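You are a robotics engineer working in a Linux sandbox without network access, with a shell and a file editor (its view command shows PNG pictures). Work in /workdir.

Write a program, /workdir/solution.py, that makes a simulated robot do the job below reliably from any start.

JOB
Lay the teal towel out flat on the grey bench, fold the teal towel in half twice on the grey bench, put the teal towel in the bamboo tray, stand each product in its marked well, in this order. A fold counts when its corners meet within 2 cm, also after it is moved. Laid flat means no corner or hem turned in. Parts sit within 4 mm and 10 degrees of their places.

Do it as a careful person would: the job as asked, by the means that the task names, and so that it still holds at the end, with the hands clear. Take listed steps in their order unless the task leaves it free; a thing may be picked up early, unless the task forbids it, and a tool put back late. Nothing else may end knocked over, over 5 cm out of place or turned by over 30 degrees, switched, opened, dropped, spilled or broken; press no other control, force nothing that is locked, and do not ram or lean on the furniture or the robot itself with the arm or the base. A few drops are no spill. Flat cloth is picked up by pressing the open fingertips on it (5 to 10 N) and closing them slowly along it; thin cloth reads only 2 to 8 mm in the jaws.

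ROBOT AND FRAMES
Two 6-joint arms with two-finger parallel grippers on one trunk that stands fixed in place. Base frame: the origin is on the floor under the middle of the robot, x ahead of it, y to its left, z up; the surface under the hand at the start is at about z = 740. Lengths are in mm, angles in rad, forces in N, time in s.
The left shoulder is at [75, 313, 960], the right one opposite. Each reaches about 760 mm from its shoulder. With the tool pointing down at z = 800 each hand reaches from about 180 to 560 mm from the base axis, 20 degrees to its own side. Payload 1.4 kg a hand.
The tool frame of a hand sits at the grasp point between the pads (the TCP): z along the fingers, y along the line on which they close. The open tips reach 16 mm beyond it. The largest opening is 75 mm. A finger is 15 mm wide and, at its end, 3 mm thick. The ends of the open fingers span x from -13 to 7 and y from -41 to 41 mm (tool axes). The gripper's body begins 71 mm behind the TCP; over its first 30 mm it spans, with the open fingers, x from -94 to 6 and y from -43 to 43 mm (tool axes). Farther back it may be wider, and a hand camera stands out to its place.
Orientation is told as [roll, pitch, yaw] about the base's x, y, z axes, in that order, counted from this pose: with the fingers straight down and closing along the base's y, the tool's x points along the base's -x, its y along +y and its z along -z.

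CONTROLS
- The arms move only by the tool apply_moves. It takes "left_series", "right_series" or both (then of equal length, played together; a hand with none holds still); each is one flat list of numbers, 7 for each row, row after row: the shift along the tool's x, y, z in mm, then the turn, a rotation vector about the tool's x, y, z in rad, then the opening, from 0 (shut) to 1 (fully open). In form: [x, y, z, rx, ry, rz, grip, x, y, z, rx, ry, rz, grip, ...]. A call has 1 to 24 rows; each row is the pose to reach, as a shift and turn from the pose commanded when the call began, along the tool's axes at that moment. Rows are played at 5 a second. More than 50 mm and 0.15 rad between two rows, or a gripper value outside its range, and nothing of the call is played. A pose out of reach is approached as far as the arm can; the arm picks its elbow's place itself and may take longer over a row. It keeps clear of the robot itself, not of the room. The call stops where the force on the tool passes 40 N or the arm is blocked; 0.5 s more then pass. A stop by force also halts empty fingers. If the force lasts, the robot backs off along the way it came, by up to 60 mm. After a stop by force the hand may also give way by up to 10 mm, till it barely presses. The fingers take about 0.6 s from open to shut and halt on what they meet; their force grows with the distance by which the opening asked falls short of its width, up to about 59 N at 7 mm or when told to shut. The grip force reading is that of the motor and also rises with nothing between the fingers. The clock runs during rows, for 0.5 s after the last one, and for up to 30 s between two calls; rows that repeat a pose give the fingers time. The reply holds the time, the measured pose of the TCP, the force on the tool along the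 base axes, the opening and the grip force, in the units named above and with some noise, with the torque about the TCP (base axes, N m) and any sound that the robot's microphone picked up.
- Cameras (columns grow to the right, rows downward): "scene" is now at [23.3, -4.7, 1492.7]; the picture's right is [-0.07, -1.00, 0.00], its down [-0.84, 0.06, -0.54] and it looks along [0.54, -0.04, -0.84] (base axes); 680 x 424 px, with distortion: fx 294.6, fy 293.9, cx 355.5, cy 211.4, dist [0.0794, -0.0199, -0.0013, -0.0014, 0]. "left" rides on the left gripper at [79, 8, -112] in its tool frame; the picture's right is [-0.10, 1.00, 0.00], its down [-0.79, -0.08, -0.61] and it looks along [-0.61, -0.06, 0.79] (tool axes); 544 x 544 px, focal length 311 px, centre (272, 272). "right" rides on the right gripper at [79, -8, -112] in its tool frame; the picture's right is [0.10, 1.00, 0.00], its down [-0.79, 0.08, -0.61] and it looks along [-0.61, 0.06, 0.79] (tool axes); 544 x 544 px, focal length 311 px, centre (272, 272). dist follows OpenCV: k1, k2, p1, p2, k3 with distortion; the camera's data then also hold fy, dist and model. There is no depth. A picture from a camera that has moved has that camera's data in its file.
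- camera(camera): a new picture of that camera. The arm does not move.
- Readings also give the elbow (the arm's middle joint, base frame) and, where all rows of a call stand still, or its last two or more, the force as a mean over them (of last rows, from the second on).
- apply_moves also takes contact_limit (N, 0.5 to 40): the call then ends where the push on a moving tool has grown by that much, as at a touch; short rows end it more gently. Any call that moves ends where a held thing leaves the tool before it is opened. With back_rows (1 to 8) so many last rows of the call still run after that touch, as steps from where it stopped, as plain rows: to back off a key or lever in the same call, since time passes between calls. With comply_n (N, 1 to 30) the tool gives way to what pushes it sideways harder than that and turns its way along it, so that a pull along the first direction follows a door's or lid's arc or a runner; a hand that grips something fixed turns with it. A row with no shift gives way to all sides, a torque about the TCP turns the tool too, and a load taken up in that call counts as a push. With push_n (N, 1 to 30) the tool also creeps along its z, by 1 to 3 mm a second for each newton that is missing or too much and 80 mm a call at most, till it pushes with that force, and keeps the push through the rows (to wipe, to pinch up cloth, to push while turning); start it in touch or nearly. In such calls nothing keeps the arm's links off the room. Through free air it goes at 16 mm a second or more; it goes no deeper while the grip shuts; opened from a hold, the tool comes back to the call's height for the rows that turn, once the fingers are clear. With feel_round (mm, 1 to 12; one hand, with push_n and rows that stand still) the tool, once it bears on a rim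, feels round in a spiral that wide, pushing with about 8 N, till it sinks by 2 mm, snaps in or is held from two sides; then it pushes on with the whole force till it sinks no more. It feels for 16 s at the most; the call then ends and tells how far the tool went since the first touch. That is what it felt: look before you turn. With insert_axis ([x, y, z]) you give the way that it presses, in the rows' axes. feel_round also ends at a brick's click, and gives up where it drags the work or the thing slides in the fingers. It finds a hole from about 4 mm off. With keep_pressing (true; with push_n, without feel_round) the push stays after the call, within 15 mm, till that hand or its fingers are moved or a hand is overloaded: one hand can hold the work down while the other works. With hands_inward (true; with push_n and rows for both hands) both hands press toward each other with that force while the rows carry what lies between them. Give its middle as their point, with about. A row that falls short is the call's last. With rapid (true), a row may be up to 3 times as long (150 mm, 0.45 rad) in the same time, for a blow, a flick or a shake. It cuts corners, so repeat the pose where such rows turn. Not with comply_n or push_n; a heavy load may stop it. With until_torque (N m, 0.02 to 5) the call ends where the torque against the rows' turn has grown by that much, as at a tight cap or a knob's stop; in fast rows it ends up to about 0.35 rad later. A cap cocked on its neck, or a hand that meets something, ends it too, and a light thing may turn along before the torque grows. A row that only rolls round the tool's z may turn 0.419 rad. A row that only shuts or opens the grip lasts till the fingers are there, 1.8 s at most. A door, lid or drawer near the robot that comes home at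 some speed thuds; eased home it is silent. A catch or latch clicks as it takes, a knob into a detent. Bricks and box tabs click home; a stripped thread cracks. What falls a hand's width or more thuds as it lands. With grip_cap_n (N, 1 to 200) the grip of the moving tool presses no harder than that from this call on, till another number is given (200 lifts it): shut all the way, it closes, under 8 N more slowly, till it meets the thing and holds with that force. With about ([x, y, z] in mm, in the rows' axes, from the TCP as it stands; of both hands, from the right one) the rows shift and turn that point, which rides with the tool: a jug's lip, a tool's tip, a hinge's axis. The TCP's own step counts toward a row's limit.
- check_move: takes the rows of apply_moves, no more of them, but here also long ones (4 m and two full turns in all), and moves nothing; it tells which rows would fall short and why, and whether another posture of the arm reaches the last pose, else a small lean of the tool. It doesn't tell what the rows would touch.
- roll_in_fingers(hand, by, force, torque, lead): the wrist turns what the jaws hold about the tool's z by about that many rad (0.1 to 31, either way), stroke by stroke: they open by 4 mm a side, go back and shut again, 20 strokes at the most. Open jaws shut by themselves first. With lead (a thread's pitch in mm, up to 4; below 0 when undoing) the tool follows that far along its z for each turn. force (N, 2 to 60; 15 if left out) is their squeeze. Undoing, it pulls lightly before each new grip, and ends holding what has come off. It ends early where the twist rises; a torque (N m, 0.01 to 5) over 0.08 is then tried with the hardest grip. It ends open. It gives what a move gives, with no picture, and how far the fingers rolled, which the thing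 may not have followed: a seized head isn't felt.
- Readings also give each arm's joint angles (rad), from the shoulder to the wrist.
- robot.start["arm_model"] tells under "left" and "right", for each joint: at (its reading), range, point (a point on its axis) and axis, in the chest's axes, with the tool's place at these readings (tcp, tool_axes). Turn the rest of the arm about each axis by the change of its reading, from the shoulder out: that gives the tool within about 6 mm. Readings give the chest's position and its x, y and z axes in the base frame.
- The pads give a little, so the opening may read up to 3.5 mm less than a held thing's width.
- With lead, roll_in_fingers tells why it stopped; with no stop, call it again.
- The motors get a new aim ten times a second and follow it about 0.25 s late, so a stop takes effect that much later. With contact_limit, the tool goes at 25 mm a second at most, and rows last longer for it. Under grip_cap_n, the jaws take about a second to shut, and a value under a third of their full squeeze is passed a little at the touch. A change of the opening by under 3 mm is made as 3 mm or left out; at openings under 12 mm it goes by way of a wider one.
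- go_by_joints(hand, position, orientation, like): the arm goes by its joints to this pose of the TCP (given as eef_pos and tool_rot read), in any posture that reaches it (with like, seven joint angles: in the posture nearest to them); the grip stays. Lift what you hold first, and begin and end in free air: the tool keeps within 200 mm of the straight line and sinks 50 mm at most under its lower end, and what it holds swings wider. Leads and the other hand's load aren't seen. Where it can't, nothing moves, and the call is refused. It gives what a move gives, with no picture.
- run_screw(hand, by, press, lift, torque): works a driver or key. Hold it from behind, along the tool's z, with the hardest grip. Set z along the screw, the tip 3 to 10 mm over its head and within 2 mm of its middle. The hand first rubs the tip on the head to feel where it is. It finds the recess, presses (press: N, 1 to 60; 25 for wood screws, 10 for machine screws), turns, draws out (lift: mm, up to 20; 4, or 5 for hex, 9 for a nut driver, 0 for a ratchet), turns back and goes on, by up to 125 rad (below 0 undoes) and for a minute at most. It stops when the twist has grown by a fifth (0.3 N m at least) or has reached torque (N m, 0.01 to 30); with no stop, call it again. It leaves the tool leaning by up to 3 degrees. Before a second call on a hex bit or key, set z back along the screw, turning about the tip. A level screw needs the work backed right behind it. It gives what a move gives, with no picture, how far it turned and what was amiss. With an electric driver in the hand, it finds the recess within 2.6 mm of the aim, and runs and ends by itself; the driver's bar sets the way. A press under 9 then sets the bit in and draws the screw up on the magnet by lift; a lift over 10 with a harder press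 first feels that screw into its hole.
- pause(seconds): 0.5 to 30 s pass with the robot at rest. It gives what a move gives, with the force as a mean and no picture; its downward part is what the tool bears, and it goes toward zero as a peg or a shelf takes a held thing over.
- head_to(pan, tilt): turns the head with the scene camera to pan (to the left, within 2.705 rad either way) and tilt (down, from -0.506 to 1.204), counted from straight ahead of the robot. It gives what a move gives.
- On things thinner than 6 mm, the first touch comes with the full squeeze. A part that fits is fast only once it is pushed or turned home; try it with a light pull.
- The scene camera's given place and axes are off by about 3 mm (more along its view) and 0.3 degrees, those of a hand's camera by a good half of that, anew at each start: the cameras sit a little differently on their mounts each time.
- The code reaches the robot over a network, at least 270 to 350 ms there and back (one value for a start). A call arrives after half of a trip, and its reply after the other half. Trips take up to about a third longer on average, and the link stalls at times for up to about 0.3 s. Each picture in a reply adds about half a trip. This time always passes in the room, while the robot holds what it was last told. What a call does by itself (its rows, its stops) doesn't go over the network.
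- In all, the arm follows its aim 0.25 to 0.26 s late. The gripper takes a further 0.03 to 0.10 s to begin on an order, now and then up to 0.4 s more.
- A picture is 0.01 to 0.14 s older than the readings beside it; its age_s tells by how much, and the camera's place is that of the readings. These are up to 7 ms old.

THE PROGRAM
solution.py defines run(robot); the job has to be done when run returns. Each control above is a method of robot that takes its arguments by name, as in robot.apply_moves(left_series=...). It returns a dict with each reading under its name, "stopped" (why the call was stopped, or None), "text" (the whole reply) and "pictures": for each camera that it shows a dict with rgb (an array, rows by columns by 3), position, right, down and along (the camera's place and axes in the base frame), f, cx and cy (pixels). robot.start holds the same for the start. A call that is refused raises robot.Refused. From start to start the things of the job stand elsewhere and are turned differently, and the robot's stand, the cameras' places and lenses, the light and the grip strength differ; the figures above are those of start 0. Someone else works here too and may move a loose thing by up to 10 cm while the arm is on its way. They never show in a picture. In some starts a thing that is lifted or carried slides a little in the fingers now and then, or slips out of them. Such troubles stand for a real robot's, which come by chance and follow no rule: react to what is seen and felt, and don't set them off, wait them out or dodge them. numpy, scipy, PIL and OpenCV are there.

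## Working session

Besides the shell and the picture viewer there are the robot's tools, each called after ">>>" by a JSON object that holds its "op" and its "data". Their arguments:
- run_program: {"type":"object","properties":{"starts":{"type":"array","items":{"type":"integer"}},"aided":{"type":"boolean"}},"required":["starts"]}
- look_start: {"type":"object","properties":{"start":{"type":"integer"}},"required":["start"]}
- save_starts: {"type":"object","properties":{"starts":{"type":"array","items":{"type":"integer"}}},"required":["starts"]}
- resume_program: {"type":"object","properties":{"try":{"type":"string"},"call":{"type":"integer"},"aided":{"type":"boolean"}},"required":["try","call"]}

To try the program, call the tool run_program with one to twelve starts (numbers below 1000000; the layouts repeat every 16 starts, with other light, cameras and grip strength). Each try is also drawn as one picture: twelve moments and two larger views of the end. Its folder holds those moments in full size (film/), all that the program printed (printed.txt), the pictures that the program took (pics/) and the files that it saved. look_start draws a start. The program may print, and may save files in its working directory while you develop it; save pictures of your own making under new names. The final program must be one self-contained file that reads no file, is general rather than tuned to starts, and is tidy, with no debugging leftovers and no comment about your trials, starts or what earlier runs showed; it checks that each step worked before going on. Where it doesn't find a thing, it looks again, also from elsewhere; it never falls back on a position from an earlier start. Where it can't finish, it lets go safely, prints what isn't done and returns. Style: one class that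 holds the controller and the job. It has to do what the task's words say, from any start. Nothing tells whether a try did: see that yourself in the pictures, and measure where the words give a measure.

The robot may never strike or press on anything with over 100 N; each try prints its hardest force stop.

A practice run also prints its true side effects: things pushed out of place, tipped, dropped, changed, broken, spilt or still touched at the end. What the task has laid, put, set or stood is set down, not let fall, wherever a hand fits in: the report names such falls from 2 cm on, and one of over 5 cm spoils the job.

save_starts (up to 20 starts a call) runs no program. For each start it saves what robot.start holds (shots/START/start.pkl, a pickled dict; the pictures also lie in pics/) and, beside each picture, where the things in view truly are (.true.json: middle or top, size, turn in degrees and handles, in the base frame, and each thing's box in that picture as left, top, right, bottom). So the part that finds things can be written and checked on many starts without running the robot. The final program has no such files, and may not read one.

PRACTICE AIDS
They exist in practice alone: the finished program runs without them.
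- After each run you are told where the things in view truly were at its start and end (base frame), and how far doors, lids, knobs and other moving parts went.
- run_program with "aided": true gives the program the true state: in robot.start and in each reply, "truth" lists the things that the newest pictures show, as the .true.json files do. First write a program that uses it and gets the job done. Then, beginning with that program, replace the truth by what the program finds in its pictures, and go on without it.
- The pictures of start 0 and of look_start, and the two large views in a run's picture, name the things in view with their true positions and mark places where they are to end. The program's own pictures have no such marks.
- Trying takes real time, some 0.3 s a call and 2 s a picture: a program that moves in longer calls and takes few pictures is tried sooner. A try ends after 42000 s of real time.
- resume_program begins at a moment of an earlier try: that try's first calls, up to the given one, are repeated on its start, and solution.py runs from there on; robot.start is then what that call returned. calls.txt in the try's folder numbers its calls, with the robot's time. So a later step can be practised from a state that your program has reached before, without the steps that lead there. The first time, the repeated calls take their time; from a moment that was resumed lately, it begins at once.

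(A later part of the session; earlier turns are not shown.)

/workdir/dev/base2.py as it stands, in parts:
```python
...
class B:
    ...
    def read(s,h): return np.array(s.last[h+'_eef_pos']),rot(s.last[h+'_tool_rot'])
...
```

```bash
cd /workdir && cat > tmp/sr5.py <<'EOF'
import sys
__name__='x'
exec(open('/workdir/tmp/sr2%s.py'%sys.argv[1]).read())
W,Wf,L,Lr,w,l,ma,ml,na,nl,m,st=X.T; t=Y[:,4]
def ev(name,e):
    print(name.ljust(30),'bias %.1f sd %.1f'%((e-t)[t<30].mean(),(e-t)[t<30].std()),*['| %s: acc %d bad %s'%(lim,(e<=lim).sum(),np.sort(t[(e<=lim)&(t>20)]).round().astype(int)) for lim in (17.5,18.5,19.5)])
print(len(t),(t<=20).sum(),(t<=18.5).sum())
if not sys.argv[1]:
    ev('old',np.maximum(m,2*l-1.2*m-298))
    for c in (151,153):
      for s in (0,4):
        ev(f'L{c} st{s}',np.maximum(m,np.hypot((L-0.3*ma-c+s*st).clip(0),(W-Wf).clip(0))))
        ev(f'L{c} st{s} m',np.maximum(m,np.hypot((L-0.3*m-c+s*st).clip(0),(W-Wf).clip(0))))
        ev(f'L{c} st{s} m W2',np.maximum(m,np.hypot((L-0.3*m-c+s*st).clip(0),(W-Wf/2-79+s*st).clip(0))))
        ev(f'Ll{c} st{s} m W2',np.maximum(m,np.hypot(((L+l)/2+3-0.3*m-c+s*st).clip(0),(W-Wf/2-79+s*st).clip(0))))
else:
    ev('old',np.maximum(m,1.3*(l-147)))
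    for c in (146,148,150):
        ev(f'L{c} m',np.maximum(m,np.hypot((L-0.3*m-c).clip(0),(W-Wf).clip(0))))
        ev(f'L{c} m W2',np.maximum(m,np.hypot((L-0.3*m-c).clip(0),(W-Wf/2-79).clip(0))))
EOF
python3 tmp/sr5.py ''; python3 tmp/sr5.py t
```

```text
90 47 35
old                            bias -1.1 sd 3.2 | 17.5: acc 37 bad [20 20 23 24 28] | 18.5: acc 45 bad [20 20 21 23 24 28] | 19.5: acc 49 bad [20 20 20 21 23 24 28]
L151 st0                       bias -0.8 sd 2.7 | 17.5: acc 35 bad [20 20 23 23 24 28] | 18.5: acc 46 bad [20 20 20 21 23 23 24 28 35] | 19.5: acc 50 bad [20 20 20 21 23 23 24 28 35]
L151 st0 m                     bias -0.8 sd 2.9 | 17.5: acc 35 bad [20 20 23 23 24 28] | 18.5: acc 45 bad [20 20 21 23 23 24 28 35] | 19.5: acc 50 bad [20 20 20 21 23 23 24 28 35]
L151 st0 m W2                  bias -0.9 sd 3.0 | 17.5: acc 35 bad [20 20 23 23 24 28] | 18.5: acc 45 bad [20 20 21 23 23 24 28 35] | 19.5: acc 50 bad [20 20 20 21 23 23 24 28 35]
Ll151 st0 m W2                 bias -0.9 sd 2.9 | 17.5: acc 37 bad [20 20 23 23 24 28] | 18.5: acc 47 bad [20 20 21 23 23 24 28 35] | 19.5: acc 52 bad [20 20 20 20 21 23 23 24 28 35]
L151 st4                       bias -0.1 sd 2.4 | 17.5: acc 25 bad [20] | 18.5: acc 37 bad [20 20 20 21 35] | 19.5: acc 45 bad [20 20 20 21 28 35]
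L151 st4 m                     bias -0.2 sd 2.6 | 17.5: acc 27 bad [20 20 28] | 18.5: acc 37 bad [20 20 21 28 35] | 19.5: acc 46 bad [20 20 20 21 23 28 35]
L151 st4 m W2                  bias 0.1 sd 2.5 | 17.5: acc 23 bad [20] | 18.5: acc 32 bad [20 21 35] | 19.5: acc 42 bad [20 20 21 35]
Ll151 st4 m W2                 bias 0.1 sd 2.6 | 17.5: acc 24 bad [20] | 18.5: acc 35 bad [20 21 35] | 19.5: acc 43 bad [20 20 20 21 35]
L153 st0                       bias -1.3 sd 3.0 | 17.5: acc 40 bad [20 20 20 23 23 24 28 35] | 18.5: acc 49 bad [20 20 20 20 21 23 23 24 28 35] | 19.5: acc 52 bad [20 20 20 20 21 23 23 24 28 35]
L153 st0 m                     bias -1.3 sd 3.2 | 17.5: acc 39 bad [20 20 20 23 23 24 28 35] | 18.5: acc 49 bad [20 20 20 20 21 23 23 24 28 35] | 19.5: acc 52 bad [20 20 20 20 21 23 23 24 28 35]
L153 st0 m W2                  bias -1.3 sd 3.3 | 17.5: acc 39 bad [20 20 20 23 23 24 28 35] | 18.5: acc 49 bad [20 20 20 20 21 23 23 24 28 35] | 19.5: acc 52 bad [20 20 20 20 21 23 23 24 28 35]
Ll153 st0 m W2                 bias -1.4 sd 3.2 | 17.5: acc 41 bad [20 20 20 20 23 23 24 28 35] | 18.5: acc 49 bad [20 20 20 20 21 23 23 24 28 35] | 19.5: acc 52 bad [20 20 20 20 21 23 23 24 28 35]
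L153 st4                       bias -0.8 sd 2.5 | 17.5: acc 36 bad [20 20 20 28 35] | 18.5: acc 46 bad [20 20 20 20 21 23 23 28 35] | 19.5: acc 52 bad [20 20 20 20 21 23 23 24 28 35]
L153 st4 m                     bias -0.8 sd 2.7 | 17.5: acc 35 bad [20 20 20 23 28 35] | 18.5: acc 48 bad [20 20 20 20 21 23 23 24 28 35] | 19.5: acc 52 bad [20 20 20 20 21 23 23 24 28 35]
L153 st4 m W2                  bias -0.6 sd 2.5 | 17.5: acc 31 bad [20 20 35] | 18.5: acc 44 bad [20 20 20 21 23 23 35] | 19.5: acc 50 bad [20 20 20 20 21 23 23 28 35]
Ll153 st4 m W2                 bias -0.6 sd 2.5 | 17.5: acc 32 bad [20 20 20 35] | 18.5: acc 42 bad [20 20 20 21 35] | 19.5: acc 50 bad [20 20 20 20 21 23 23 28 35]
54 36 28
old                            bias -2.2 sd 4.0 | 17.5: acc 34 bad [21 29 34] | 18.5: acc 35 bad [21 29 30 34] | 19.5: acc 42 bad [20 20 21 22 29 30 34]
L146 m                         bias 0.2 sd 3.3 | 17.5: acc 23 bad [] | 18.5: acc 27 bad [] | 19.5: acc 33 bad [20 22]
L146 m W2                      bias 0.4 sd 2.8 | 17.5: acc 25 bad [20] | 18.5: acc 28 bad [20] | 19.5: acc 35 bad [20 22]
L148 m                         bias -0.7 sd 3.1 | 17.5: acc 28 bad [20] | 18.5: acc 32 bad [20 21] | 19.5: acc 40 bad [20 20 21 22 22 22 29]
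L148 m W2                      bias -0.5 sd 2.8 | 17.5: acc 30 bad [20] | 18.5: acc 32 bad [20 21 22] | 19.5: acc 39 bad [20 20 21 22 22 22]
L150 m                         bias -1.4 sd 3.2 | 17.5: acc 34 bad [20 21 22 22] | 18.5: acc 35 bad [20 21 22 22] | 19.5: acc 43 bad [20 20 21 22 22 22 29 34]
L150 m W2                      bias -1.2 sd 2.9 | 17.5: acc 33 bad [20 21 22 22] | 18.5: acc 33 bad [20 21 22 22] | 19.5: acc 41 bad [20 20 20 21 22 22 22]
```

```bash
cd /workdir && for r in 081 085 086 090 095 096 100 104 106 107; do f=$(ls runs/${r}_*/solution.py | head -1); echo $r $(grep "^FOLDS" $f); done; python3 - <<'EOF'
import glob,re,numpy as np
np.set_printoptions(suppress=True,precision=2,linewidth=200)
R=[]
for f in sorted(glob.glob('/workdir/runs/0[7-9]*/printed.txt')+glob.glob('/workdir/runs/1*/printed.txt')):
    s=open(f).read()
    for m in re.finditer(r'f1 (\[\[[-\d,]*\],\[[-\d,]*\]\])[ m\d]*\|g\d+,\d+ (\[\[[-\d,]*\],\[[-\d,]*\],\[[-\d,]*\]\]) (\d+)',s):
        a,b=np.array(eval(m[1])),np.array(eval(m[2])); R.append([int(f.split('/')[-2][:3]),*a.ravel(),*b.ravel(),int(m[3])])
R=np.array(R,float); R=R[R[:,-1]<40]; print(len(R))
N='run rl ro ll lo Ba Bl Ca Cl Da Dl gap'.split(); print(N)
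for r in np.unique(R[:,0]): print((R[:,0]==r).sum(),R[R[:,0]==r].mean(0).round(0))
print(R.std(0))
def fit(y,cols,name):
    A=np.c_[R[:,[N.index(c) for c in cols.split()]],np.ones(len(R))]; s=np.linalg.lstsq(A,y,rcond=None)[0]; r=y-A@s; print(name,cols,s,'mean',y.mean().round(1),'sd',y.std().round(1),'->',r.std().round(1))
fit(R[:,5],'rl ll','Ba'); fit(R[:,7]-R[:,9],'rl ll','C-D al'); fit(R[:,7]-R[:,9],'Ba','C-D al'); fit(R[:,8]-R[:,10],'ro lo','C-D lat'); fit(R[:,6],'ro lo','Bl'); fit(R[:,8],'ro lo','Cl'); fit(R[:,10],'ro lo','Dl'); fit(R[:,7],'rl ll','Ca'); fit(R[:,9],'rl ll','Da')
EOF
```

```text
081 FOLDS = {1: {"right": (26, -10, -5), "left": (34, 7, -5)}, 2: {"right": (27, -1, 4), "left": (27, -14, 8)}}
085 FOLDS = {1: {"right": (34, -13, -5), "left": (36, 11, -5)}, 2: {"right": (24, 2, 4), "left": (23, -17, 8)}}
086 FOLDS = {1: {"right": (32, -11, -5), "left": (36, 8, -5)}, 2: {"right": (27, 2, 4), "left": (25, -16, 8)}}
090 FOLDS = {1: {"right": (32, -11, -5), "left": (36, 8, -5)}, 2: {"right": (27, 2, 4), "left": (25, -16, 8)}}
095 FOLDS = {1: {"right": (35, -8, -5), "left": (44, 5, -5)}, 2: {"right": (27, -2, 4), "left": (25, -12, 8)}}
096 FOLDS = {1: {"right": (35, -8, -5), "left": (44, 5, -5)}, 2: {"right": (27, -2, 4), "left": (25, -12, 8)}}
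100 FOLDS = {1: {"right": (32, -9, -5), "left": (47, 5, -5)}, 2: {"right": (31, 1, 4), "left": (30, -15, 8)}}
104 FOLDS = {1: {"right": (32, -9, -5), "left": (47, 5, -5)}, 2: {"right": (31, 1, 4), "left": (30, -15, 8)}}
106 FOLDS = {1: {"right": (32, -9, -5), "left": (45, 5, -5)}, 2: {"right": (31, 1, 4), "left": (30, -15, 8)}}
107 FOLDS = {1: {"right": (32, -9, -5), "left": (45, 5, -5)}, 2: {"right": (33, 1, 4), "left": (33, -15, 8)}}
44
['run', 'rl', 'ro', 'll', 'lo', 'Ba', 'Bl', 'Ca', 'Cl', 'Da', 'Dl', 'gap']
10 [ 86.   8.  -4. -13.   5.   8.  -3.  11.   3.  -2.   0.  18.]
12 [ 96.   6.  -3. -11.   4.   7.  -2.  16.  -5.  -0.  -7.  21.]
11 [104.   5.  -2.  -9.  -1.   5.  -0.   5.  -1.  -7.  -2.  19.]
11 [107.   4.  -0. -10.   1.   4.   2.   8.   3.  -7.   0.  20.]
[7.93 2.53 4.47 3.37 7.53 2.77 4.15 7.92 8.12 8.4  6.59 5.18]
Ba rl ll [ 0.89 -0.21 -1.35] mean 6.1 sd 2.8 -> 1.2
C-D al rl ll [-0.04 -0.29 11.21] mean 14.1 sd 6.0 -> 5.9
C-D al Ba [-0.07 14.49] mean 14.1 sd 6.0 -> 6.0
C-D lat ro lo [0.03 0.86 0.33] mean 2.0 sd 8.0 -> 4.6
Bl ro lo [0.85 0.   1.31] mean -0.7 sd 4.2 -> 1.7
Cl ro lo [ 0.35  0.54 -0.52] mean -0.2 sd 8.1 -> 6.7
Dl ro lo [ 0.31 -0.32 -0.85] mean -2.2 sd 6.6 -> 6.1
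Ca rl ll [1.24 0.29 5.71] mean 9.9 sd 7.9 -> 7.3
Da rl ll [ 1.28  0.59 -5.5 ] mean -4.2 sd 8.4 -> 7.7
```

```bash
cd /workdir && grep -n -i -B4 -A3 "stop" runs/107_start269/out.txt | cut -c1-200 | head -90
```

```text
208-     >> ['left hand out of reach, approached as far as the arm can: row 3 (row 3: the arm would meet the other arm; short by 13.0 mm and 0.0 rad)']
209-135 346.6 shift/travel/take_edge r tips [491.6 -53.3 912. ] err [ 0.7  4.3 -4.7] [-0.3  0.7  0.2] F [4.7, 1.2, 1.2] gap 74.8
210-136 348.5 carry/travel/take_edge l tips [251.6 -72.7 899.6] err [ 6.8  8.3 94.4] [ 0.8 -6.7 -0.1] F [2.1, -1.9, 0.6] gap 74.6
211-136 348.5 carry/travel/take_edge r tips [502.8 -30.1 893.3] err [ -9.1 -10.1  88.8] [-1.   7.  -7.6] F [2.1, 0.8, 0.4] gap 74.8
212:     >> ['the right forearm leant on something, up to 6 N', 'stopped in row 6 (left hand): the arm was blocked (arm near the other arm); the commanded pose is now the measured one']
213-137 350.3 shift/travel/take_edge l tips [285.4 -37.8 918. ] err [-1.2 -0.2 -1.6] [ 0.5  0.  -0.1] F [-0.4, 0.3, 0.3] gap 74.6
214-138 352.2 shift/travel/take_edge r tips [481.7 -62.1 908.7] err [-1.   3.1 -4.5] [-0.4  0.3  0.3] F [10.8, -0.8, 0.2] gap 74.8
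215-139 354.1 carry/travel/take_edge l tips [252.4 -75.1 898. ] err [ 7.8  6.  92.8] [ 0.7 -6.2 -0.2] F [-1.7, 3.6, -0.3] gap 74.6
--
236-151 378.9 pinch/take_edge/redrape l tips [256.  197.5 747.4] err [-5.   1.5  4.5] [-0.3  1.   0.5] F [-2.8, 0.1, 9.9] gap 3.4
237-151 378.9 pinch/take_edge/redrape r tips [258.1 -77.2 742. ] err [-2.4  1.1 10.3] [-0.1  0.1 -0.1] F [-3.4, -1.4, 7.2] gap 0.0
238-152 380.7 carry/rise/take_edge l tips [253.7 197.8 773.3] err [-2.2  0.6 -2.1] [-0.8  0.2  0.4] F [-0.5, 0.4, 0.6] gap 3.4
239-152 380.7 carry/rise/take_edge r tips [256.6 -77.6 769.1] err [-1.5 -0.3 -0.9] [-0.3  0.3 -0. ] F [0.1, -0.1, 1.0] gap 0.0
240:     >> ['stopped in row 2 (right hand): the held thing left the tool; the commanded pose is now the measured one']
241-153 381.8 carry/rise/take_edge l tips [255.9 197.9 775.5] err [-0.2  0.5  0.1] [-0.1 -0.1  0.1] F [-2.1, 1.9, -0.2] gap 3.4
242-153 381.8 carry/rise/take_edge r tips [256.9 -77.4 769.6] err [-1.2 -0.1 -0.4] [-0.4  0.  -0. ] F [1.0, 2.1, -1.7] gap 0.0
243-154 383.0 shift/take_edge/redrape r tips [257.9 -78.3 797.7] err [-0.2 -1.  -2.4] [-0.3  0.1 -0. ] F [-1.3, -0.7, -2.0] gap 75.0
--
371-237 595.7 shift/take_edge/redrape l tips [260.  214.4 805.3] err [2.1 1.9 0.1] [ 0.5 -0.1  0.3] F [1.2, -1.6, -4.1] gap 75.0
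372-238 cam left look/take_edge/redrape [[260, -79, 787], [237, 218, 749], [551, 227, 743], [462, -67, 745]] 787.0 0.91
373-239 597.7 press/pinch/take_edge l tips [256.3 200.7 760.3] err [3.8 2.7 1.8] [ 0.6 -0.9  0.1] F [1.1, -0.8, 2.8] gap 45.0
374-240 599.6 press/pinch/take_edge l tips [253.6 202.2 752. ] err [ 5.2  6.6 21.1] [ 2.1 -0.8  0.8] F [-0.6, 0.2, 7.1] gap 45.0
375:     >> ['stopped in row 5 (left hand): the force on the tool passed its limit at 42 N (the readings are from after the stop); the commanded pose is now the measured one']
376-241 603.2 pinch/take_edge/redrape l tips [270.9 201.9 748.5] err [-2.2  0.1 -3. ] [-0.2  0.  -0.1] F [-3.0, 0.0, 5.1] gap 1.4
377-242 605.0 carry/rise/take_edge l tips [269.6 202.2 769.7] err [-1.3  0.4 -6.7] [-0.3  0.2 -0.1] F [-0.6, -0.1, -1.2] gap 0.0
378-243 606.2 shift/take_edge/redrape l tips [269.3 201.6 799.5] err [-1.5 -0.2 -7. ] [-0.3 -0.  -0.2] F [0.1, 0.4, -1.7] gap 74.8
379-244 cam left look/take_edge/redrape [[260, -79, 787], [236, 216, 750], [551, 227, 743], [462, -67, 745]] 787.0 0.91
380-245 608.3 press/pinch/take_edge l tips [253.3 190.7 754.3] err [ 0.5 -2.5 -4.2] [-0.6 -0.5 -0.3] F [-1.1, 1.3, 5.0] gap 47.8
381-246 609.9 press/pinch/take_edge l tips [252.4 192.3 753.9] err [ 0.4 -3.7 22.9] [ 0.1 -0.  -0.1] F [-1.0, 0.9, 5.9] gap 47.8
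382:     >> ['stopped in row 4 (left hand): the force on the tool passed its limit at 54 N (the readings are from after the stop); the commanded pose is now the measured one']
383-247 613.5 pinch/take_edge/redrape l tips [270.4 192.7 749.4] err [-3.   0.8 -3.9] [ 0.  -0.1  0.3] F [-1.3, -0.3, 2.8] gap 0.0
384-248 614.5 carry/rise/take_edge l tips [268.2 195.2 772.7] err [-2.3  2.5 -4.8] [ 0.1 -0.1  0.3] F [-0.3, -1.3, -2.2] gap 0.0
385-249 615.8 shift/take_edge/redrape l tips [265.9 195.9 802.6] err [-4.4  3.3 -4.8] [0.1 0.5 0. ] F [-2.3, 1.9, -0.4] gap 75.0
--
440-279 691.1 pinch/take_edge/redrape l tips [264.3 179.  746.7] err [-5.3 -0.2  4.7] [0.2 0.5 0.6] F [-5.9, 1.2, 18.7] gap 3.7
441-279 691.1 pinch/take_edge/redrape r tips [254.9 -79.4 742.3] err [-11.7   0.6  10.6] [-0.3  1.3 -0.2] F [-4.2, -2.9, 9.9] gap 4.6
442-280 692.7 carry/rise/take_edge l tips [262.4 180.3 766.5] err [-1.9  1.3 -8.2] [-0.1  0.1  0.6] F [0.3, -0.1, 0.5] gap 0.0
443-280 692.7 carry/rise/take_edge r tips [249.2 -82.3 767.2] err [-5.4 -2.7 -3. ] [-0.8  1.3 -0.2] F [0.0, 0.4, 0.2] gap 4.6
444:     >> ['stopped in row 2 (left hand): the held thing left the tool; the commanded pose is now the measured one']
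445-281 693.8 carry/rise/take_edge l tips [263.1 179.4 773.7] err [-1.1  0.3 -1. ] [ 0.2  0.2 -0. ] F [3.3, -1.7, -4.3] gap 0.0
446-281 693.8 carry/rise/take_edge r tips [252.3 -81.  769.3] err [-2.5 -1.5 -0.9] [-0.4  0.4  0.1] F [3.6, 4.4, -3.4] gap 4.6
447-282 695.0 shift/take_edge/redrape l tips [262.8 180.2 801.6] err [-1.4  1.1 -3.1] [0.2 0.3 0. ] F [0.3, -1.1, -1.5] gap 74.8
448-283 cam left look/take_edge/redrape [[251, -95, 767], [241, 199, 749], [551, 182, 743], [419, -83, 743]] 783.0 0.91
449-284 697.1 press/pinch/take_edge l tips [253.3 174.7 759. ] err [ 0.1 -1.2  0.5] [-0.3 -0.1 -0.1] F [0.0, 0.6, 1.2] gap 44.8
450-285 698.9 press/pinch/take_edge l tips [251.4 177.  751.5] err [-1.6 -0.3 20.5] [-0.   0.5  0.1] F [-1.5, 0.9, 8.2] gap 44.8
451:     >> ['stopped in row 5 (left hand): the force on the tool passed its limit at 41 N (the readings are from after the stop); the commanded pose is now the measured one']
452-286 702.5 pinch/take_edge/redrape l tips [270.6 175.5 748.4] err [-0.2  0.3 -2.4] [ 0.2  0.1 -0.1] F [-2.1, -0.1, 4.3] gap 1.8
453-287 704.3 carry/rise/take_edge l tips [270.2 175.8 771.1] err [-0.3  0.3 -5.3] [ 0.3  0.2 -0.1] F [1.4, -0.2, -0.6] gap 0.0
454-288 705.5 shift/take_edge/redrape l tips [269.4 174.8 801.5] err [-1.1 -0.8 -4.9] [ 0.4  0.1 -0.4] F [0.4, 0.4, -0.9] gap 74.6
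455-289 cam left look/take_edge/redrape [[251, -96, 767], [240, 197, 749], [551, 182, 743], [419, -83, 743]] 783.0 0.91
456-290 707.6 press/pinch/take_edge l tips [256.2 173.3 754.3] err [ 1.9  0.1 -4.2] [-0.1 -0.1  0. ] F [-0.3, -0.8, 4.7] gap 47.8
457-291 709.2 press/pinch/take_edge l tips [255.3 175.6 754.3] err [ 2.8  2.  23.4] [ 1.5 -0.2  0.3] F [-0.8, 0.5, 5.0] gap 47.8
458:     >> ['stopped in row 5 (left hand): the force on the tool passed its limit at 53 N (the readings are from after the stop); the commanded pose is now the measured one']
459-292 712.9 pinch/take_edge/redrape l tips [275.2 173.4 749.3] err [-1.  -0.1 -4.5] [-0.6 -0.1  0. ] F [-2.1, -0.8, 1.9] gap 0.0
460-293 713.9 carry/rise/take_edge l tips [273.2 175.1 770.5] err [-1.9  1.8 -6.8] [-0.2  0.3 -0.1] F [-0.3, 0.6, -5.1] gap 0.0
461-294 715.1 shift/take_edge/redrape l tips [273.6 174.5 802. ] err [-1.6  1.3 -5.3] [-0.5  0.1 -0.1] F [-0.7, 0.0, -0.2] gap 75.0
--
471-299 730.3 shift/travel/take_edge l tips [494.2 224.7 907.6] err [-0.4 -0.8 -5.8] [ 0.3  1.1 -0.4] F [2.7, -0.6, 0.3] gap 75.0
472-300 732.1 shift/travel/take_edge r tips [287.9  92.3 911.6] err [-1.9  1.3 -3.4] [-0.8 -0.4 -0.1] F [0.8, 3.3, 0.5] gap 75.0
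473-301 733.8 carry/travel/take_edge l tips [510.1 207.9 895.6] err [-24.5  41.7  90.9] [-3.9  2.1  4.6] F [3.9, -0.8, 0.6] gap 75.0
474-301 733.8 carry/travel/take_edge r tips [277.4 122.8 896.5] err [ 20.  -60.8  90.9] [ 1.5 -9.   3.1] F [0.8, 1.3, 0.0] gap 75.0
475:     >> ['left hand out of reach, approached as far as the arm can: row 4 (row 4: the arm would meet the other arm; short by 11.0 mm and 0.035 rad)', 'right hand out of reach, approached as far as
476-302 735.6 shift/travel/take_edge l tips [490.  241.3 914.7] err [-0.1 -1.6 -0.9] [0.1 0.1 0. ] F [0.9, -1.3, 0.1] gap 75.0
477-303 737.5 shift/travel/take_edge r tips [313.5  87.2 916.4] err [ 1.1 -0.5 -0.1] [-0.2 -0.  -0.1] F [1.4, 3.0, 0.3] gap 75.0
478-304 739.5 carry/travel/take_edge l tips [518.1 195.3 898.2] err [-16.4  29.8  93.3] [-6.1  3.2  7.1] F [-9.6, 1.6, -2.8] gap 75.0
```

```bash
cd /workdir && A=0 S=2.3 W=9 python3 tmp/fl.py overlook 107_269:30:400 107_283:30:400
```

```text
25
```

View /workdir/tmp/a.png

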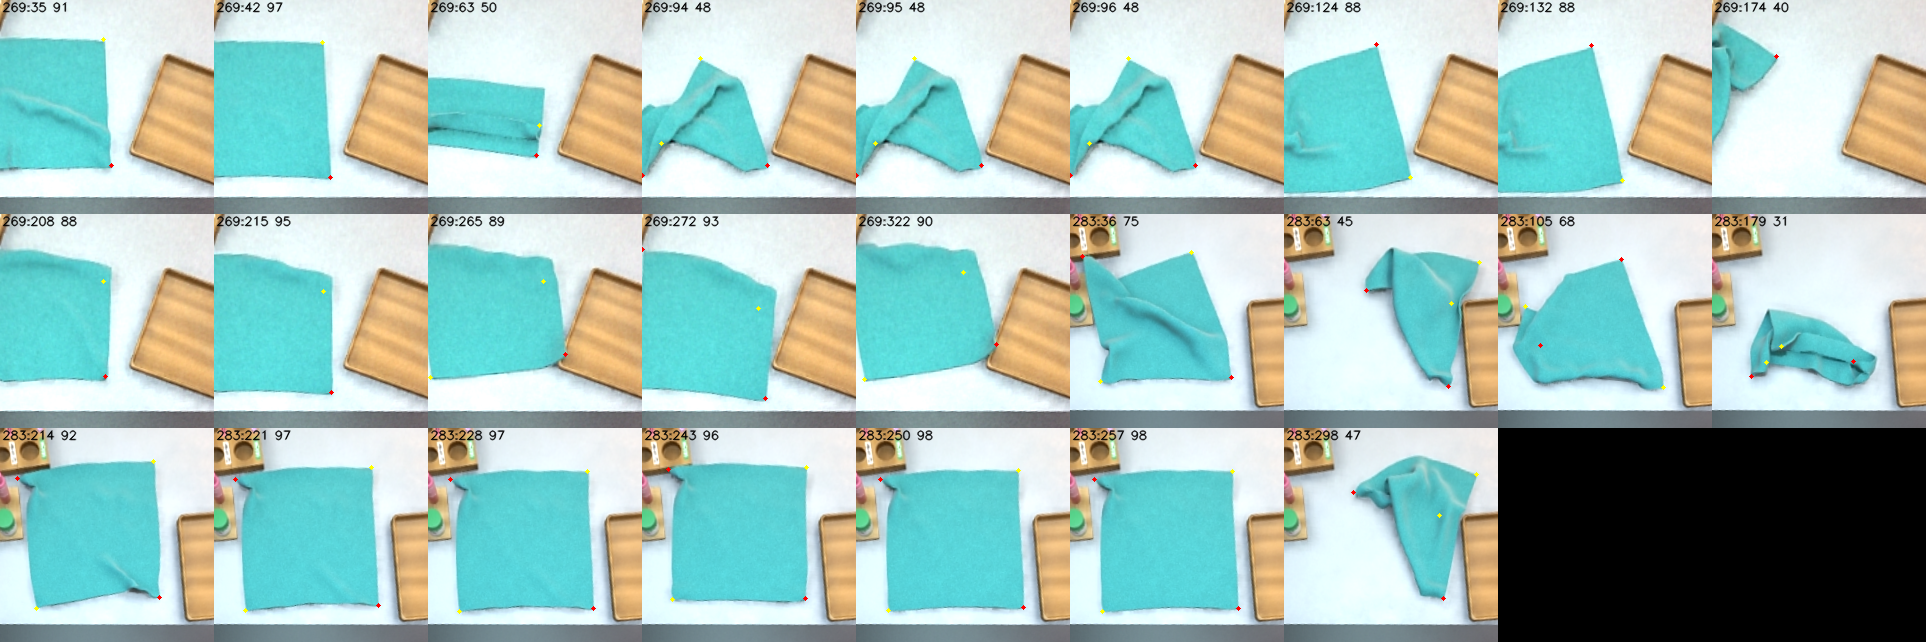

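```bash
cd /workdir && for f in runs/09[5-9]*/out.txt runs/10*/out.txt; do grep -B1 -E "leant|other arm|passed its limit|blocked" $f | grep -v "^--" | awk -v f=${f:5:12} '/>>/{m=$0; sub(/^ *>> /,"",m); print f, w, substr(m,1,110); next}{w=$1" "$3" "$4" "$6" "$7" "$8" "$9}'; done | cut -c1-220; sed -n '255,272p' src/e_cloth.py
```

```text
096_start223 43 carry/travel/take_edge r [ 507.7 -146.7 899.4] ['left hand out of reach, approached as far as the arm can: row 20 (row 20: the arm would meet the other arm; 
096_start223 44 shift/travel/take_edge l [ 285.4 -133.3 916.1] ['left hand out of reach, approached as far as the arm can: row 4 (row 4: the arm would meet the other arm; sh
096_start223 46 carry/travel/take_edge r [ 480. -158. 918.4] ['right hand out of reach, approached as far as the arm can: row 3 (row 3: the arm would meet the other arm; s
096_start223 49 carry/travel/take_edge r [ 473.2 -156.3 905.4] ['left hand out of reach, approached as far as the arm can: row 5 (row 5: the arm would meet the other arm; sh
096_start223 50 shift/travel/take_edge l [ 297.7 -148. 898.9] ['left hand out of reach, approached as far as the arm can: row 1 (row 1: the arm would meet the other arm; sh
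096_start226 104 carry/travel/take_edge r [244.1 110.6 863.3] err ['left hand out of reach, approached as far as the arm can: row 18 (row 18: the arm would meet the other arm; 
096_start226 107 carry/travel/take_edge r [270.3 98.9 895.9] err ['stopped in row 6 (left hand): the arm was blocked (arm near the other arm); the commanded pose is now the me
096_start226 110 carry/travel/take_edge r [278.5 96.2 897.9] err ['stopped in row 6 (left hand): the arm was blocked (arm near the other arm); the commanded pose is now the me
096_start226 154 carry/travel/take_edge r [532.3 -91.4 898. ] ['left hand out of reach, approached as far as the arm can: row 18 (row 18: the arm would meet the other arm; 
096_start226 157 carry/travel/take_edge r [ 499.6 -103.8 920.6] ['left hand out of reach, approached as far as the arm can: row 3 (row 3: the arm would meet the other arm; sh
096_start226 160 carry/travel/take_edge r [ 498.4 -103.9 907. ['stopped in row 7 (left hand): the arm was blocked (arm near the other arm); the commanded pose is now the me
096_start229 36 carry/travel/take_edge r [ 519.6 -132.9 897.1] ['left hand out of reach, approached as far as the arm can: row 20 (row 20: the arm would meet the other arm; 
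096_start229 37 shift/travel/take_edge l [ 272.2 -136.6 897.8] ['left hand out of reach, approached as far as the arm can: row 1 (row 1: the arm would meet the other arm; sh
096_start229 39 carry/travel/take_edge r [ 512.4 -133.3 897. ['left hand out of reach, approached as far as the arm can: row 3 (row 3: the arm would meet the other arm; sh
096_start229 40 shift/travel/take_edge l [ 271.9 -146.1 895.5] ['left hand out of reach, approached as far as the arm can: row 1 (row 1: the arm would meet the other arm; sh
096_start229 42 carry/travel/take_edge r [ 492.1 -139.1 899.3] ['stopped in row 4 (left hand): the arm was blocked (arm near the other arm); the commanded pose is now the me
096_start230 63 carry/travel/take_edge r [ 506.3 -191.6 897.9] ['left hand out of reach, approached as far as the arm can: row 19 (row 19: the arm would meet the other arm; 
096_start230 66 carry/travel/take_edge r [ 493.5 -186.6 893.3] ['left hand out of reach, approached as far as the arm can: row 4 (row 4: the arm would meet the other arm; sh
096_start230 67 shift/travel/take_edge l [ 314.1 -120. 918.2] ['left hand out of reach, approached as far as the arm can: row 4 (row 4: the arm would meet the other arm; sh
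096_start230 69 carry/travel/take_edge r [ 476. -196.6 902.5] ['stopped in row 7 (left hand): the arm was blocked (arm near the other arm); the commanded pose is now the me
096_start231 129 press/pinch/take_edge r [ 276.3 -220.3 749.2] ['stopped in row 6 (right hand): the force on the tool passed its limit at 50 N (the readings are from after t
096_start231 136 carry/travel/take_edge r [242.5 42.3 865.1] err ['left hand out of reach, approached as far as the arm can: row 18 (row 18: the arm would meet the other arm; 
096_start231 139 carry/travel/take_edge r [241.3 42.2 864.3] err ['left hand out of reach, approached as far as the arm can: row 8 (row 8: the arm would meet the other arm; sh
096_start231 142 carry/travel/take_edge r [242.4 40.9 865.7] err ['left hand out of reach, approached as far as the arm can: row 8 (row 8: the arm would meet the other arm; sh
096_start232 36 carry/travel/take_edge r [ 522.9 -131.6 897. ['left hand out of reach, approached as far as the arm can: row 18 (row 18: the arm would meet the other arm; 
096_start232 37 shift/travel/take_edge l [ 270. -129.4 898.5] ['left hand out of reach, approached as far as the arm can: row 1 (row 1: the arm would meet the other arm; sh
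096_start232 39 carry/travel/take_edge r [ 505.8 -137.5 895.6] ['left hand out of reach, approached as far as the arm can: row 3 (row 3: the arm would meet the other arm; sh
096_start232 40 shift/travel/take_edge l [ 270.4 -137.3 896.3] ['left hand out of reach, approached as far as the arm can: row 1 (row 1: the arm would meet the other arm; sh
096_start232 42 carry/travel/take_edge r [ 496. -139.6 897. ['left hand out of reach, approached as far as the arm can: row 3 (row 3: the arm would meet the other arm; sh
096_start232 43 shift/travel/take_edge l [ 270.8 -143.5 896.4] ['left hand out of reach, approached as far as the arm can: row 1 (row 1: the arm would meet the other arm; sh
096_start233 141 shift/take_edge/redrape r [244.2 23. 791. ] ['right hand out of reach, approached as far as the arm can: row 1 (row 1: the arm would meet the other arm; s
096_start233 267 carry/travel/park r [ 401.6 -202. 866.3] ['left hand out of reach, approached as far as the arm can: row 2 (row 2: the arm would meet the other arm; sh
101_start216 213 carry/_run_code r [ 420.5 -182.5 927.2] ['the left forearm leant on something, up to 25 N']
101_start216 215 carry/_run_code r [ 433.9 -190.7 929.6] ['right hand out of reach, approached as far as the arm can: row 4 (row 4: the arm would meet the other arm; s
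101_start216 217 carry/_run_code r [ 431.8 -193.8 930.2] ['right hand out of reach, approached as far as the arm can: row 1 (row 1: the arm would meet the other arm; s
101_start216 219 carry/_run_code r [ 373.7 -218.5 960.1] ['right hand out of reach, approached as far as the arm can: row 6 (row 6: joint 4 at its end (1 is at the sho
104_start234 36 carry/travel/take_edge r [ 524.2 -136.9 897.7] ['left hand out of reach, approached as far as the arm can: row 20 (row 20: the arm would meet the other arm; 
104_start234 39 carry/travel/take_edge r [ 516.6 -154.4 896.2] ['left hand out of reach, approached as far as the arm can: row 4 (row 4: the arm would meet the other arm; sh
104_start234 42 carry/travel/take_edge r [ 522.5 -143.7 898.9] ['left hand out of reach, approached as far as the arm can: row 4 (row 4: the arm would meet the other arm; sh
104_start235 200 press/pinch/take_edge l [406.1 79.9 759.8] err ['left hand out of reach, approached as far as the arm can: row 2 (row 2: the arm would meet the other arm; sh
104_start235 201 press/pinch/take_edge l [406.3 80. 759.9] err ['left hand out of reach, approached as far as the arm can: row 1 (row 1: the arm would meet the other arm; sh
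104_start235 206 press/pinch/take_edge l [396.7 81.9 761.9] err ['left hand out of reach, approached as far as the arm can: row 2 (row 2: the arm would meet the other arm; sh
104_start235 207 press/pinch/take_edge l [397. 81.7 761.8] err ['left hand out of reach, approached as far as the arm can: row 1 (row 1: the arm would meet the other arm; sh
104_start243 43 carry/travel/take_edge r [ 486.6 -226.6 896.8] ['left hand out of reach, approached as far as the arm can: row 19 (row 19: the arm would meet the other arm; 
104_start243 46 carry/travel/take_edge r [ 500. -219.7 894. ['left hand out of reach, approached as far as the arm can: row 5 (row 5: the arm would meet the other arm; sh
104_start243 49 carry/travel/take_edge r [ 495.1 -234. 898.9] ['left hand out of reach, approached as far as the arm can: row 3 (row 3: the arm would meet the other arm; sh
106_start244 163 carry/travel/take_edge r [264.6 65.1 893.8] err ['right hand out of reach, approached as far as the arm can: row 17 (row 17: the arm would meet the other arm;
106_start244 166 carry/travel/take_edge r [271. 65.5 895.5] err ['left hand out of reach, approached as far as the arm can: row 6 (row 6: the arm would meet the other arm; sh
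106_start244 169 carry/travel/take_edge r [270.6 64.6 894.7] err ['stopped in row 7 (left hand): the arm was blocked (arm near the other arm); the commanded pose is now the me
106_start244 305 carry/travel/take_edge r [ 529. -123.4 898.7] ['left hand out of reach, approached as far as the arm can: row 18 (row 18: the arm would meet the other arm; 
106_start244 308 carry/travel/take_edge r [ 518.8 -145.5 898. ['left hand out of reach, approached as far as the arm can: row 4 (row 4: the arm would meet the other arm; sh
106_start244 311 carry/travel/take_edge r [ 516.6 -147.3 896.2] ['stopped in row 5 (left hand): the arm was blocked (arm near the other arm); the commanded pose is now the me
106_start244 332 carry/travel/take_edge r [ 537.5 -150.2 899.3] ['left hand out of reach, approached as far as the arm can: row 20 (row 20: the arm would meet the other arm; 
106_start244 335 carry/travel/take_edge r [ 538.5 -150.3 889.5] ['left hand out of reach, approached as far as the arm can: row 4 (row 4: the arm would meet the other arm; sh
106_start244 338 carry/travel/take_edge r [ 541.2 -148.4 900.7] ['left hand out of reach, approached as far as the arm can: row 4 (row 4: the arm would meet the other arm; sh
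106_start248 69 carry/travel/take_edge r [ 482.6 -174.3 897.3] ['left hand out of reach, approached as far as the arm can: row 19 (row 19: the arm would meet the other arm; 
106_start248 72 carry/travel/take_edge r [ 490.8 -172.7 897.1] ['left hand out of reach, approached as far as the arm can: row 5 (row 5: the arm would meet the other arm; sh
106_start248 75 carry/travel/take_edge r [ 491.4 -169.9 894.6] ['left hand out of reach, approached as far as the arm can: row 5 (row 5: the arm would meet the other arm; sh
106_start250 147 press/pinch/take_edge r [257.3 67.2 820.7] err ['stopped in row 3 (left hand): the arm was blocked (arm near the other arm); the commanded pose is now the me
106_start250 148 press/pinch/take_edge r [259. 76.3 806.4] err ['stopped in row 5 (left hand): the arm was blocked (arm near the other arm); the commanded pose is now the me
106_start250 154 press/pinch/take_edge r [254.5 55.9 853. ] ['stopped in row 2 (left hand): the arm was blocked (arm near the other arm); the commanded pose is now the me
106_start250 155 press/pinch/take_edge r [256.7 62.3 843.4] err ['left hand out of reach, approached as far as the arm can: row 2 (row 2: the arm would meet the other arm; sh
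106_start250 162 carry/travel/take_edge r [ 508.3 -162.5 896. ['left hand out of reach, approached as far as the arm can: row 20 (row 20: the arm would meet the other arm; 
106_start250 165 carry/travel/take_edge r [ 511.3 -163.2 894.2] ['left hand out of reach, approached as far as the arm can: row 4 (row 4: the arm would meet the other arm; sh
106_start250 168 carry/travel/take_edge r [ 513.8 -161.7 898.8] ['left hand out of reach, approached as far as the arm can: row 5 (row 5: the arm would meet the other arm; sh
106_start250 199 press/pinch/take_edge r [242.1 77.8 769.5] err ['left hand out of reach, approached as far as the arm can: row 4 (row 4: the arm would meet the other arm; sh
106_start250 203 shift/take_edge/redrape r [239.2 67.2 793. ] ['right hand out of reach, approached as far as the arm can: row 1 (row 1: the arm would meet the other arm; s
106_start250 209 shift/take_edge/redrape r [239.2 54.6 794.8] err ['right hand out of reach, approached as far as the arm can: row 1 (row 1: the arm would meet the other arm; s
106_start250 211 press/pinch/take_edge r [239.6 56.1 796.6] err ['right hand out of reach, approached as far as the arm can: row 1 (row 1: the arm would meet the other arm; s
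106_start250 212 press/pinch/take_edge r [239.6 56.1 796.6] err ['right hand out of reach, approached as far as the arm can: row 1 (row 1: the arm would meet the other arm; s
106_start250 215 shift/take_edge/redrape r [237.5 33.9 837.8] err ['right hand out of reach, approached as far as the arm can: row 1 (row 1: the arm would meet the other arm; s
106_start250 217 carry/rise/let_go r [237.3 34.4 839.3] err ['right hand out of reach, approached as far as the arm can: row 1 (row 1: the arm would meet the other arm; s
106_start250 218 carry/rise/let_go r [236.6 34.3 840.4] err ['right hand out of reach, approached as far as the arm can: row 1 (row 1: the arm would meet the other arm; s
106_start250 219 carry/travel/park r [237.7 33.7 845.7] err ['right hand out of reach, approached as far as the arm can: row 1 (row 1: the arm would meet the other arm; s
106_start251 355 carry/travel/take_edge r [ 536.1 -137. 894.7] ['left hand out of reach, approached as far as the arm can: row 20 (row 20: the arm would meet the other arm; 
106_start251 358 carry/travel/take_edge r [ 538.3 -137.6 893.9] ['left hand out of reach, approached as far as the arm can: row 4 (row 4: the arm would meet the other arm; sh
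106_start251 361 carry/travel/take_edge r [ 538.8 -139.6 897. ['left hand out of reach, approached as far as the arm can: row 4 (row 4: the arm would meet the other arm; sh
106_start253 266 carry/travel/take_edge r [250.4 131.9 898.7] err ['left hand out of reach, approached as far as the arm can: row 20 (row 20: the arm would meet the other arm; 
106_start253 269 carry/travel/take_edge r [266.9 152.1 895.7] err ['left hand out of reach, approached as far as the arm can: row 5 (row 5: the arm would meet the other arm; sh
106_start253 272 carry/travel/take_edge r [281.3 150.6 896.3] err ['right hand out of reach, approached as far as the arm can: row 3 (row 3: the arm would meet the other arm; s
107_start261 204 carry/travel/take_edge r [ 498.6 -210.4 896.5] ['left hand out of reach, approached as far as the arm can: row 19 (row 19: the arm would meet the other arm; 
107_start261 207 carry/travel/take_edge r [ 495.9 -222.8 894.9] ['left hand out of reach, approached as far as the arm can: row 5 (row 5: the arm would meet the other arm; sh
107_start261 210 carry/travel/take_edge r [ 508. -209.7 900.5] ['left hand out of reach, approached as far as the arm can: row 4 (row 4: the arm would meet the other arm; sh
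107_start263 193 carry/travel/take_edge r [ 476. -202.2 894.1] ['left hand out of reach, approached as far as the arm can: row 17 (row 17: the arm would meet the other arm; 
107_start263 196 carry/travel/take_edge r [ 479.5 -203.8 897.6] ['left hand out of reach, approached as far as the arm can: row 5 (row 5: the arm would meet the other arm; sh
107_start263 199 carry/travel/take_edge r [ 495.6 -183.7 899.4] ['left hand out of reach, approached as far as the arm can: row 6 (row 6: the arm would meet the other arm; sh
107_start267 249 carry/travel/take_edge r [ 507.9 -188.1 901.5] ['left hand out of reach, approached as far as the arm can: row 20 (row 20: the arm would meet the other arm; 
107_start267 252 carry/travel/take_edge r [ 508.1 -192.4 896. ['left hand out of reach, approached as far as the arm can: row 3 (row 3: the arm would meet the other arm; sh
107_start267 255 carry/travel/take_edge r [ 511.8 -186. 896.8] ['left hand out of reach, approached as far as the arm can: row 4 (row 4: the arm would meet the other arm; sh
107_start269 133 carry/travel/take_edge r [511.1 -22.6 896.8] err ['left hand out of reach, approached as far as the arm can: row 17 (row 17: the arm would meet the other arm; 
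107_start269 134 shift/travel/take_edge l [259.9 -56.2 904.2] err ['left hand out of reach, approached as far as the arm can: row 3 (row 3: the arm would meet the other arm; sh
107_start269 136 carry/travel/take_edge r [502.8 -30.1 893.3] err ['the right forearm leant on something, up to 6 N', 'stopped in row 6 (left hand): the arm was blocked (arm ne
107_start269 139 carry/travel/take_edge r [507.5 -25.9 892.6] err ['left hand out of reach, approached as far as the arm can: row 5 (row 5: the arm would meet the other arm; sh
107_start269 140 shift/travel/take_edge l [264.3 -62.2 903.1] err ['left hand out of reach, approached as far as the arm can: row 2 (row 2: the arm would meet the other arm; sh
107_start269 216 carry/travel/take_edge r [249.6 144.8 892.6] err ['left hand out of reach, approached as far as the arm can: row 20 (row 20: the arm would meet the other arm; 
107_start269 219 carry/travel/take_edge r [266.6 156.1 894.9] err ['left hand out of reach, approached as far as the arm can: row 4 (row 4: the arm would meet the other arm; sh
107_start269 222 carry/travel/take_edge r [272. 173.7 896.8] err ['right hand out of reach, approached as far as the arm can: row 4 (row 4: the arm would meet the other arm; s
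107_start269 240 press/pinch/take_edge l [253.6 202.2 752. ] ['stopped in row 5 (left hand): the force on the tool passed its limit at 42 N (the readings are from after th
107_start269 246 press/pinch/take_edge l [252.4 192.3 753.9] err ['stopped in row 4 (left hand): the force on the tool passed its limit at 54 N (the readings are from after th
107_start269 285 press/pinch/take_edge l [251.4 177. 751.5] err ['stopped in row 5 (left hand): the force on the tool passed its limit at 41 N (the readings are from after th
107_start269 291 press/pinch/take_edge l [255.3 175.6 754.3] err ['stopped in row 5 (left hand): the force on the tool passed its limit at 53 N (the readings are from after th
107_start269 298 carry/travel/take_edge r [254.7 126.3 895. ] ['left hand out of reach, approached as far as the arm can: row 20 (row 20: the arm would meet the other arm; 
107_start269 301 carry/travel/take_edge r [277.4 122.8 896.5] err ['left hand out of reach, approached as far as the arm can: row 4 (row 4: the arm would meet the other arm; sh
107_start269 304 carry/travel/take_edge r [278.9 145.2 900. ] ['right hand out of reach, approached as far as the arm can: row 5 (row 5: the arm would meet the other arm; s
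107_start283 37 carry/travel/take_edge r [ 501.2 -137. 897.4] ['left hand out of reach, approached as far as the arm can: row 18 (row 18: the arm would meet the other arm; 
107_start283 40 carry/travel/take_edge r [ 505.7 -129.5 899. ['stopped in row 6 (left hand): the arm was blocked (arm near the other arm); the commanded pose is now the me
107_start283 43 carry/travel/take_edge r [ 504. -134.4 899.3] ['stopped in row 5 (left hand): the arm was blocked (arm near the other arm); the commanded pose is now the me
107_start283 258 carry/travel/take_edge r [ 499.7 -199.3 895.2] ['left hand out of reach, approached as far as the arm can: row 20 (row 20: the arm would meet the other arm; 
107_start283 261 carry/travel/take_edge r [ 499. -196. 893.5] ['left hand out of reach, approached as far as the arm can: row 4 (row 4: the arm would meet the other arm; sh
107_start283 264 carry/travel/take_edge r [ 505.5 -193.1 898.2] ['left hand out of reach, approached as far as the arm can: row 4 (row 4: the arm would meet the other arm; sh
            if doubt < 15:
                doubt += 0.4 * max(0, TOWEL - np.linalg.norm(hem)) + 6 * abs(ahead)
                hems.append((doubt + across * (-5 if self.hung_far else 5), right[0], left[0]))
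        return [ends for _, *ends in sorted(hems, key=lambda hem: hem[0])]

    def hem_grip(self, hand, end, along, inwards, far):
        """How a hand can take the end of a hem: a grip, its twist, and how far along the hem there is room for it."""
        turned = not far and abs(wrapped(bearing(inwards) - bearing(end - arm_base(hand)))) > 85
        grip, twist = ((end, inwards, along), 45) if turned else ((end, along, inwards), -45)
        for by in range(0, 71, 10):
            point = np.maximum(end + 22 * along + (by + 22) * inwards, (NEAREST, -np.inf, 0))
            poses = (self.eased(hand, point, facing(bearing(grip[2]), tilt)) for tilt in (0, -25))
            if self.free_spot(point) and any(self.room(hand, *pose) > 2 for pose in poses):
                return grip, twist, by * inwards
        return None

    def redrape(self, right, left):
        """Take a hem by its two ends, and hang the towel out by it. Tells whether the hem could be taken."""
```

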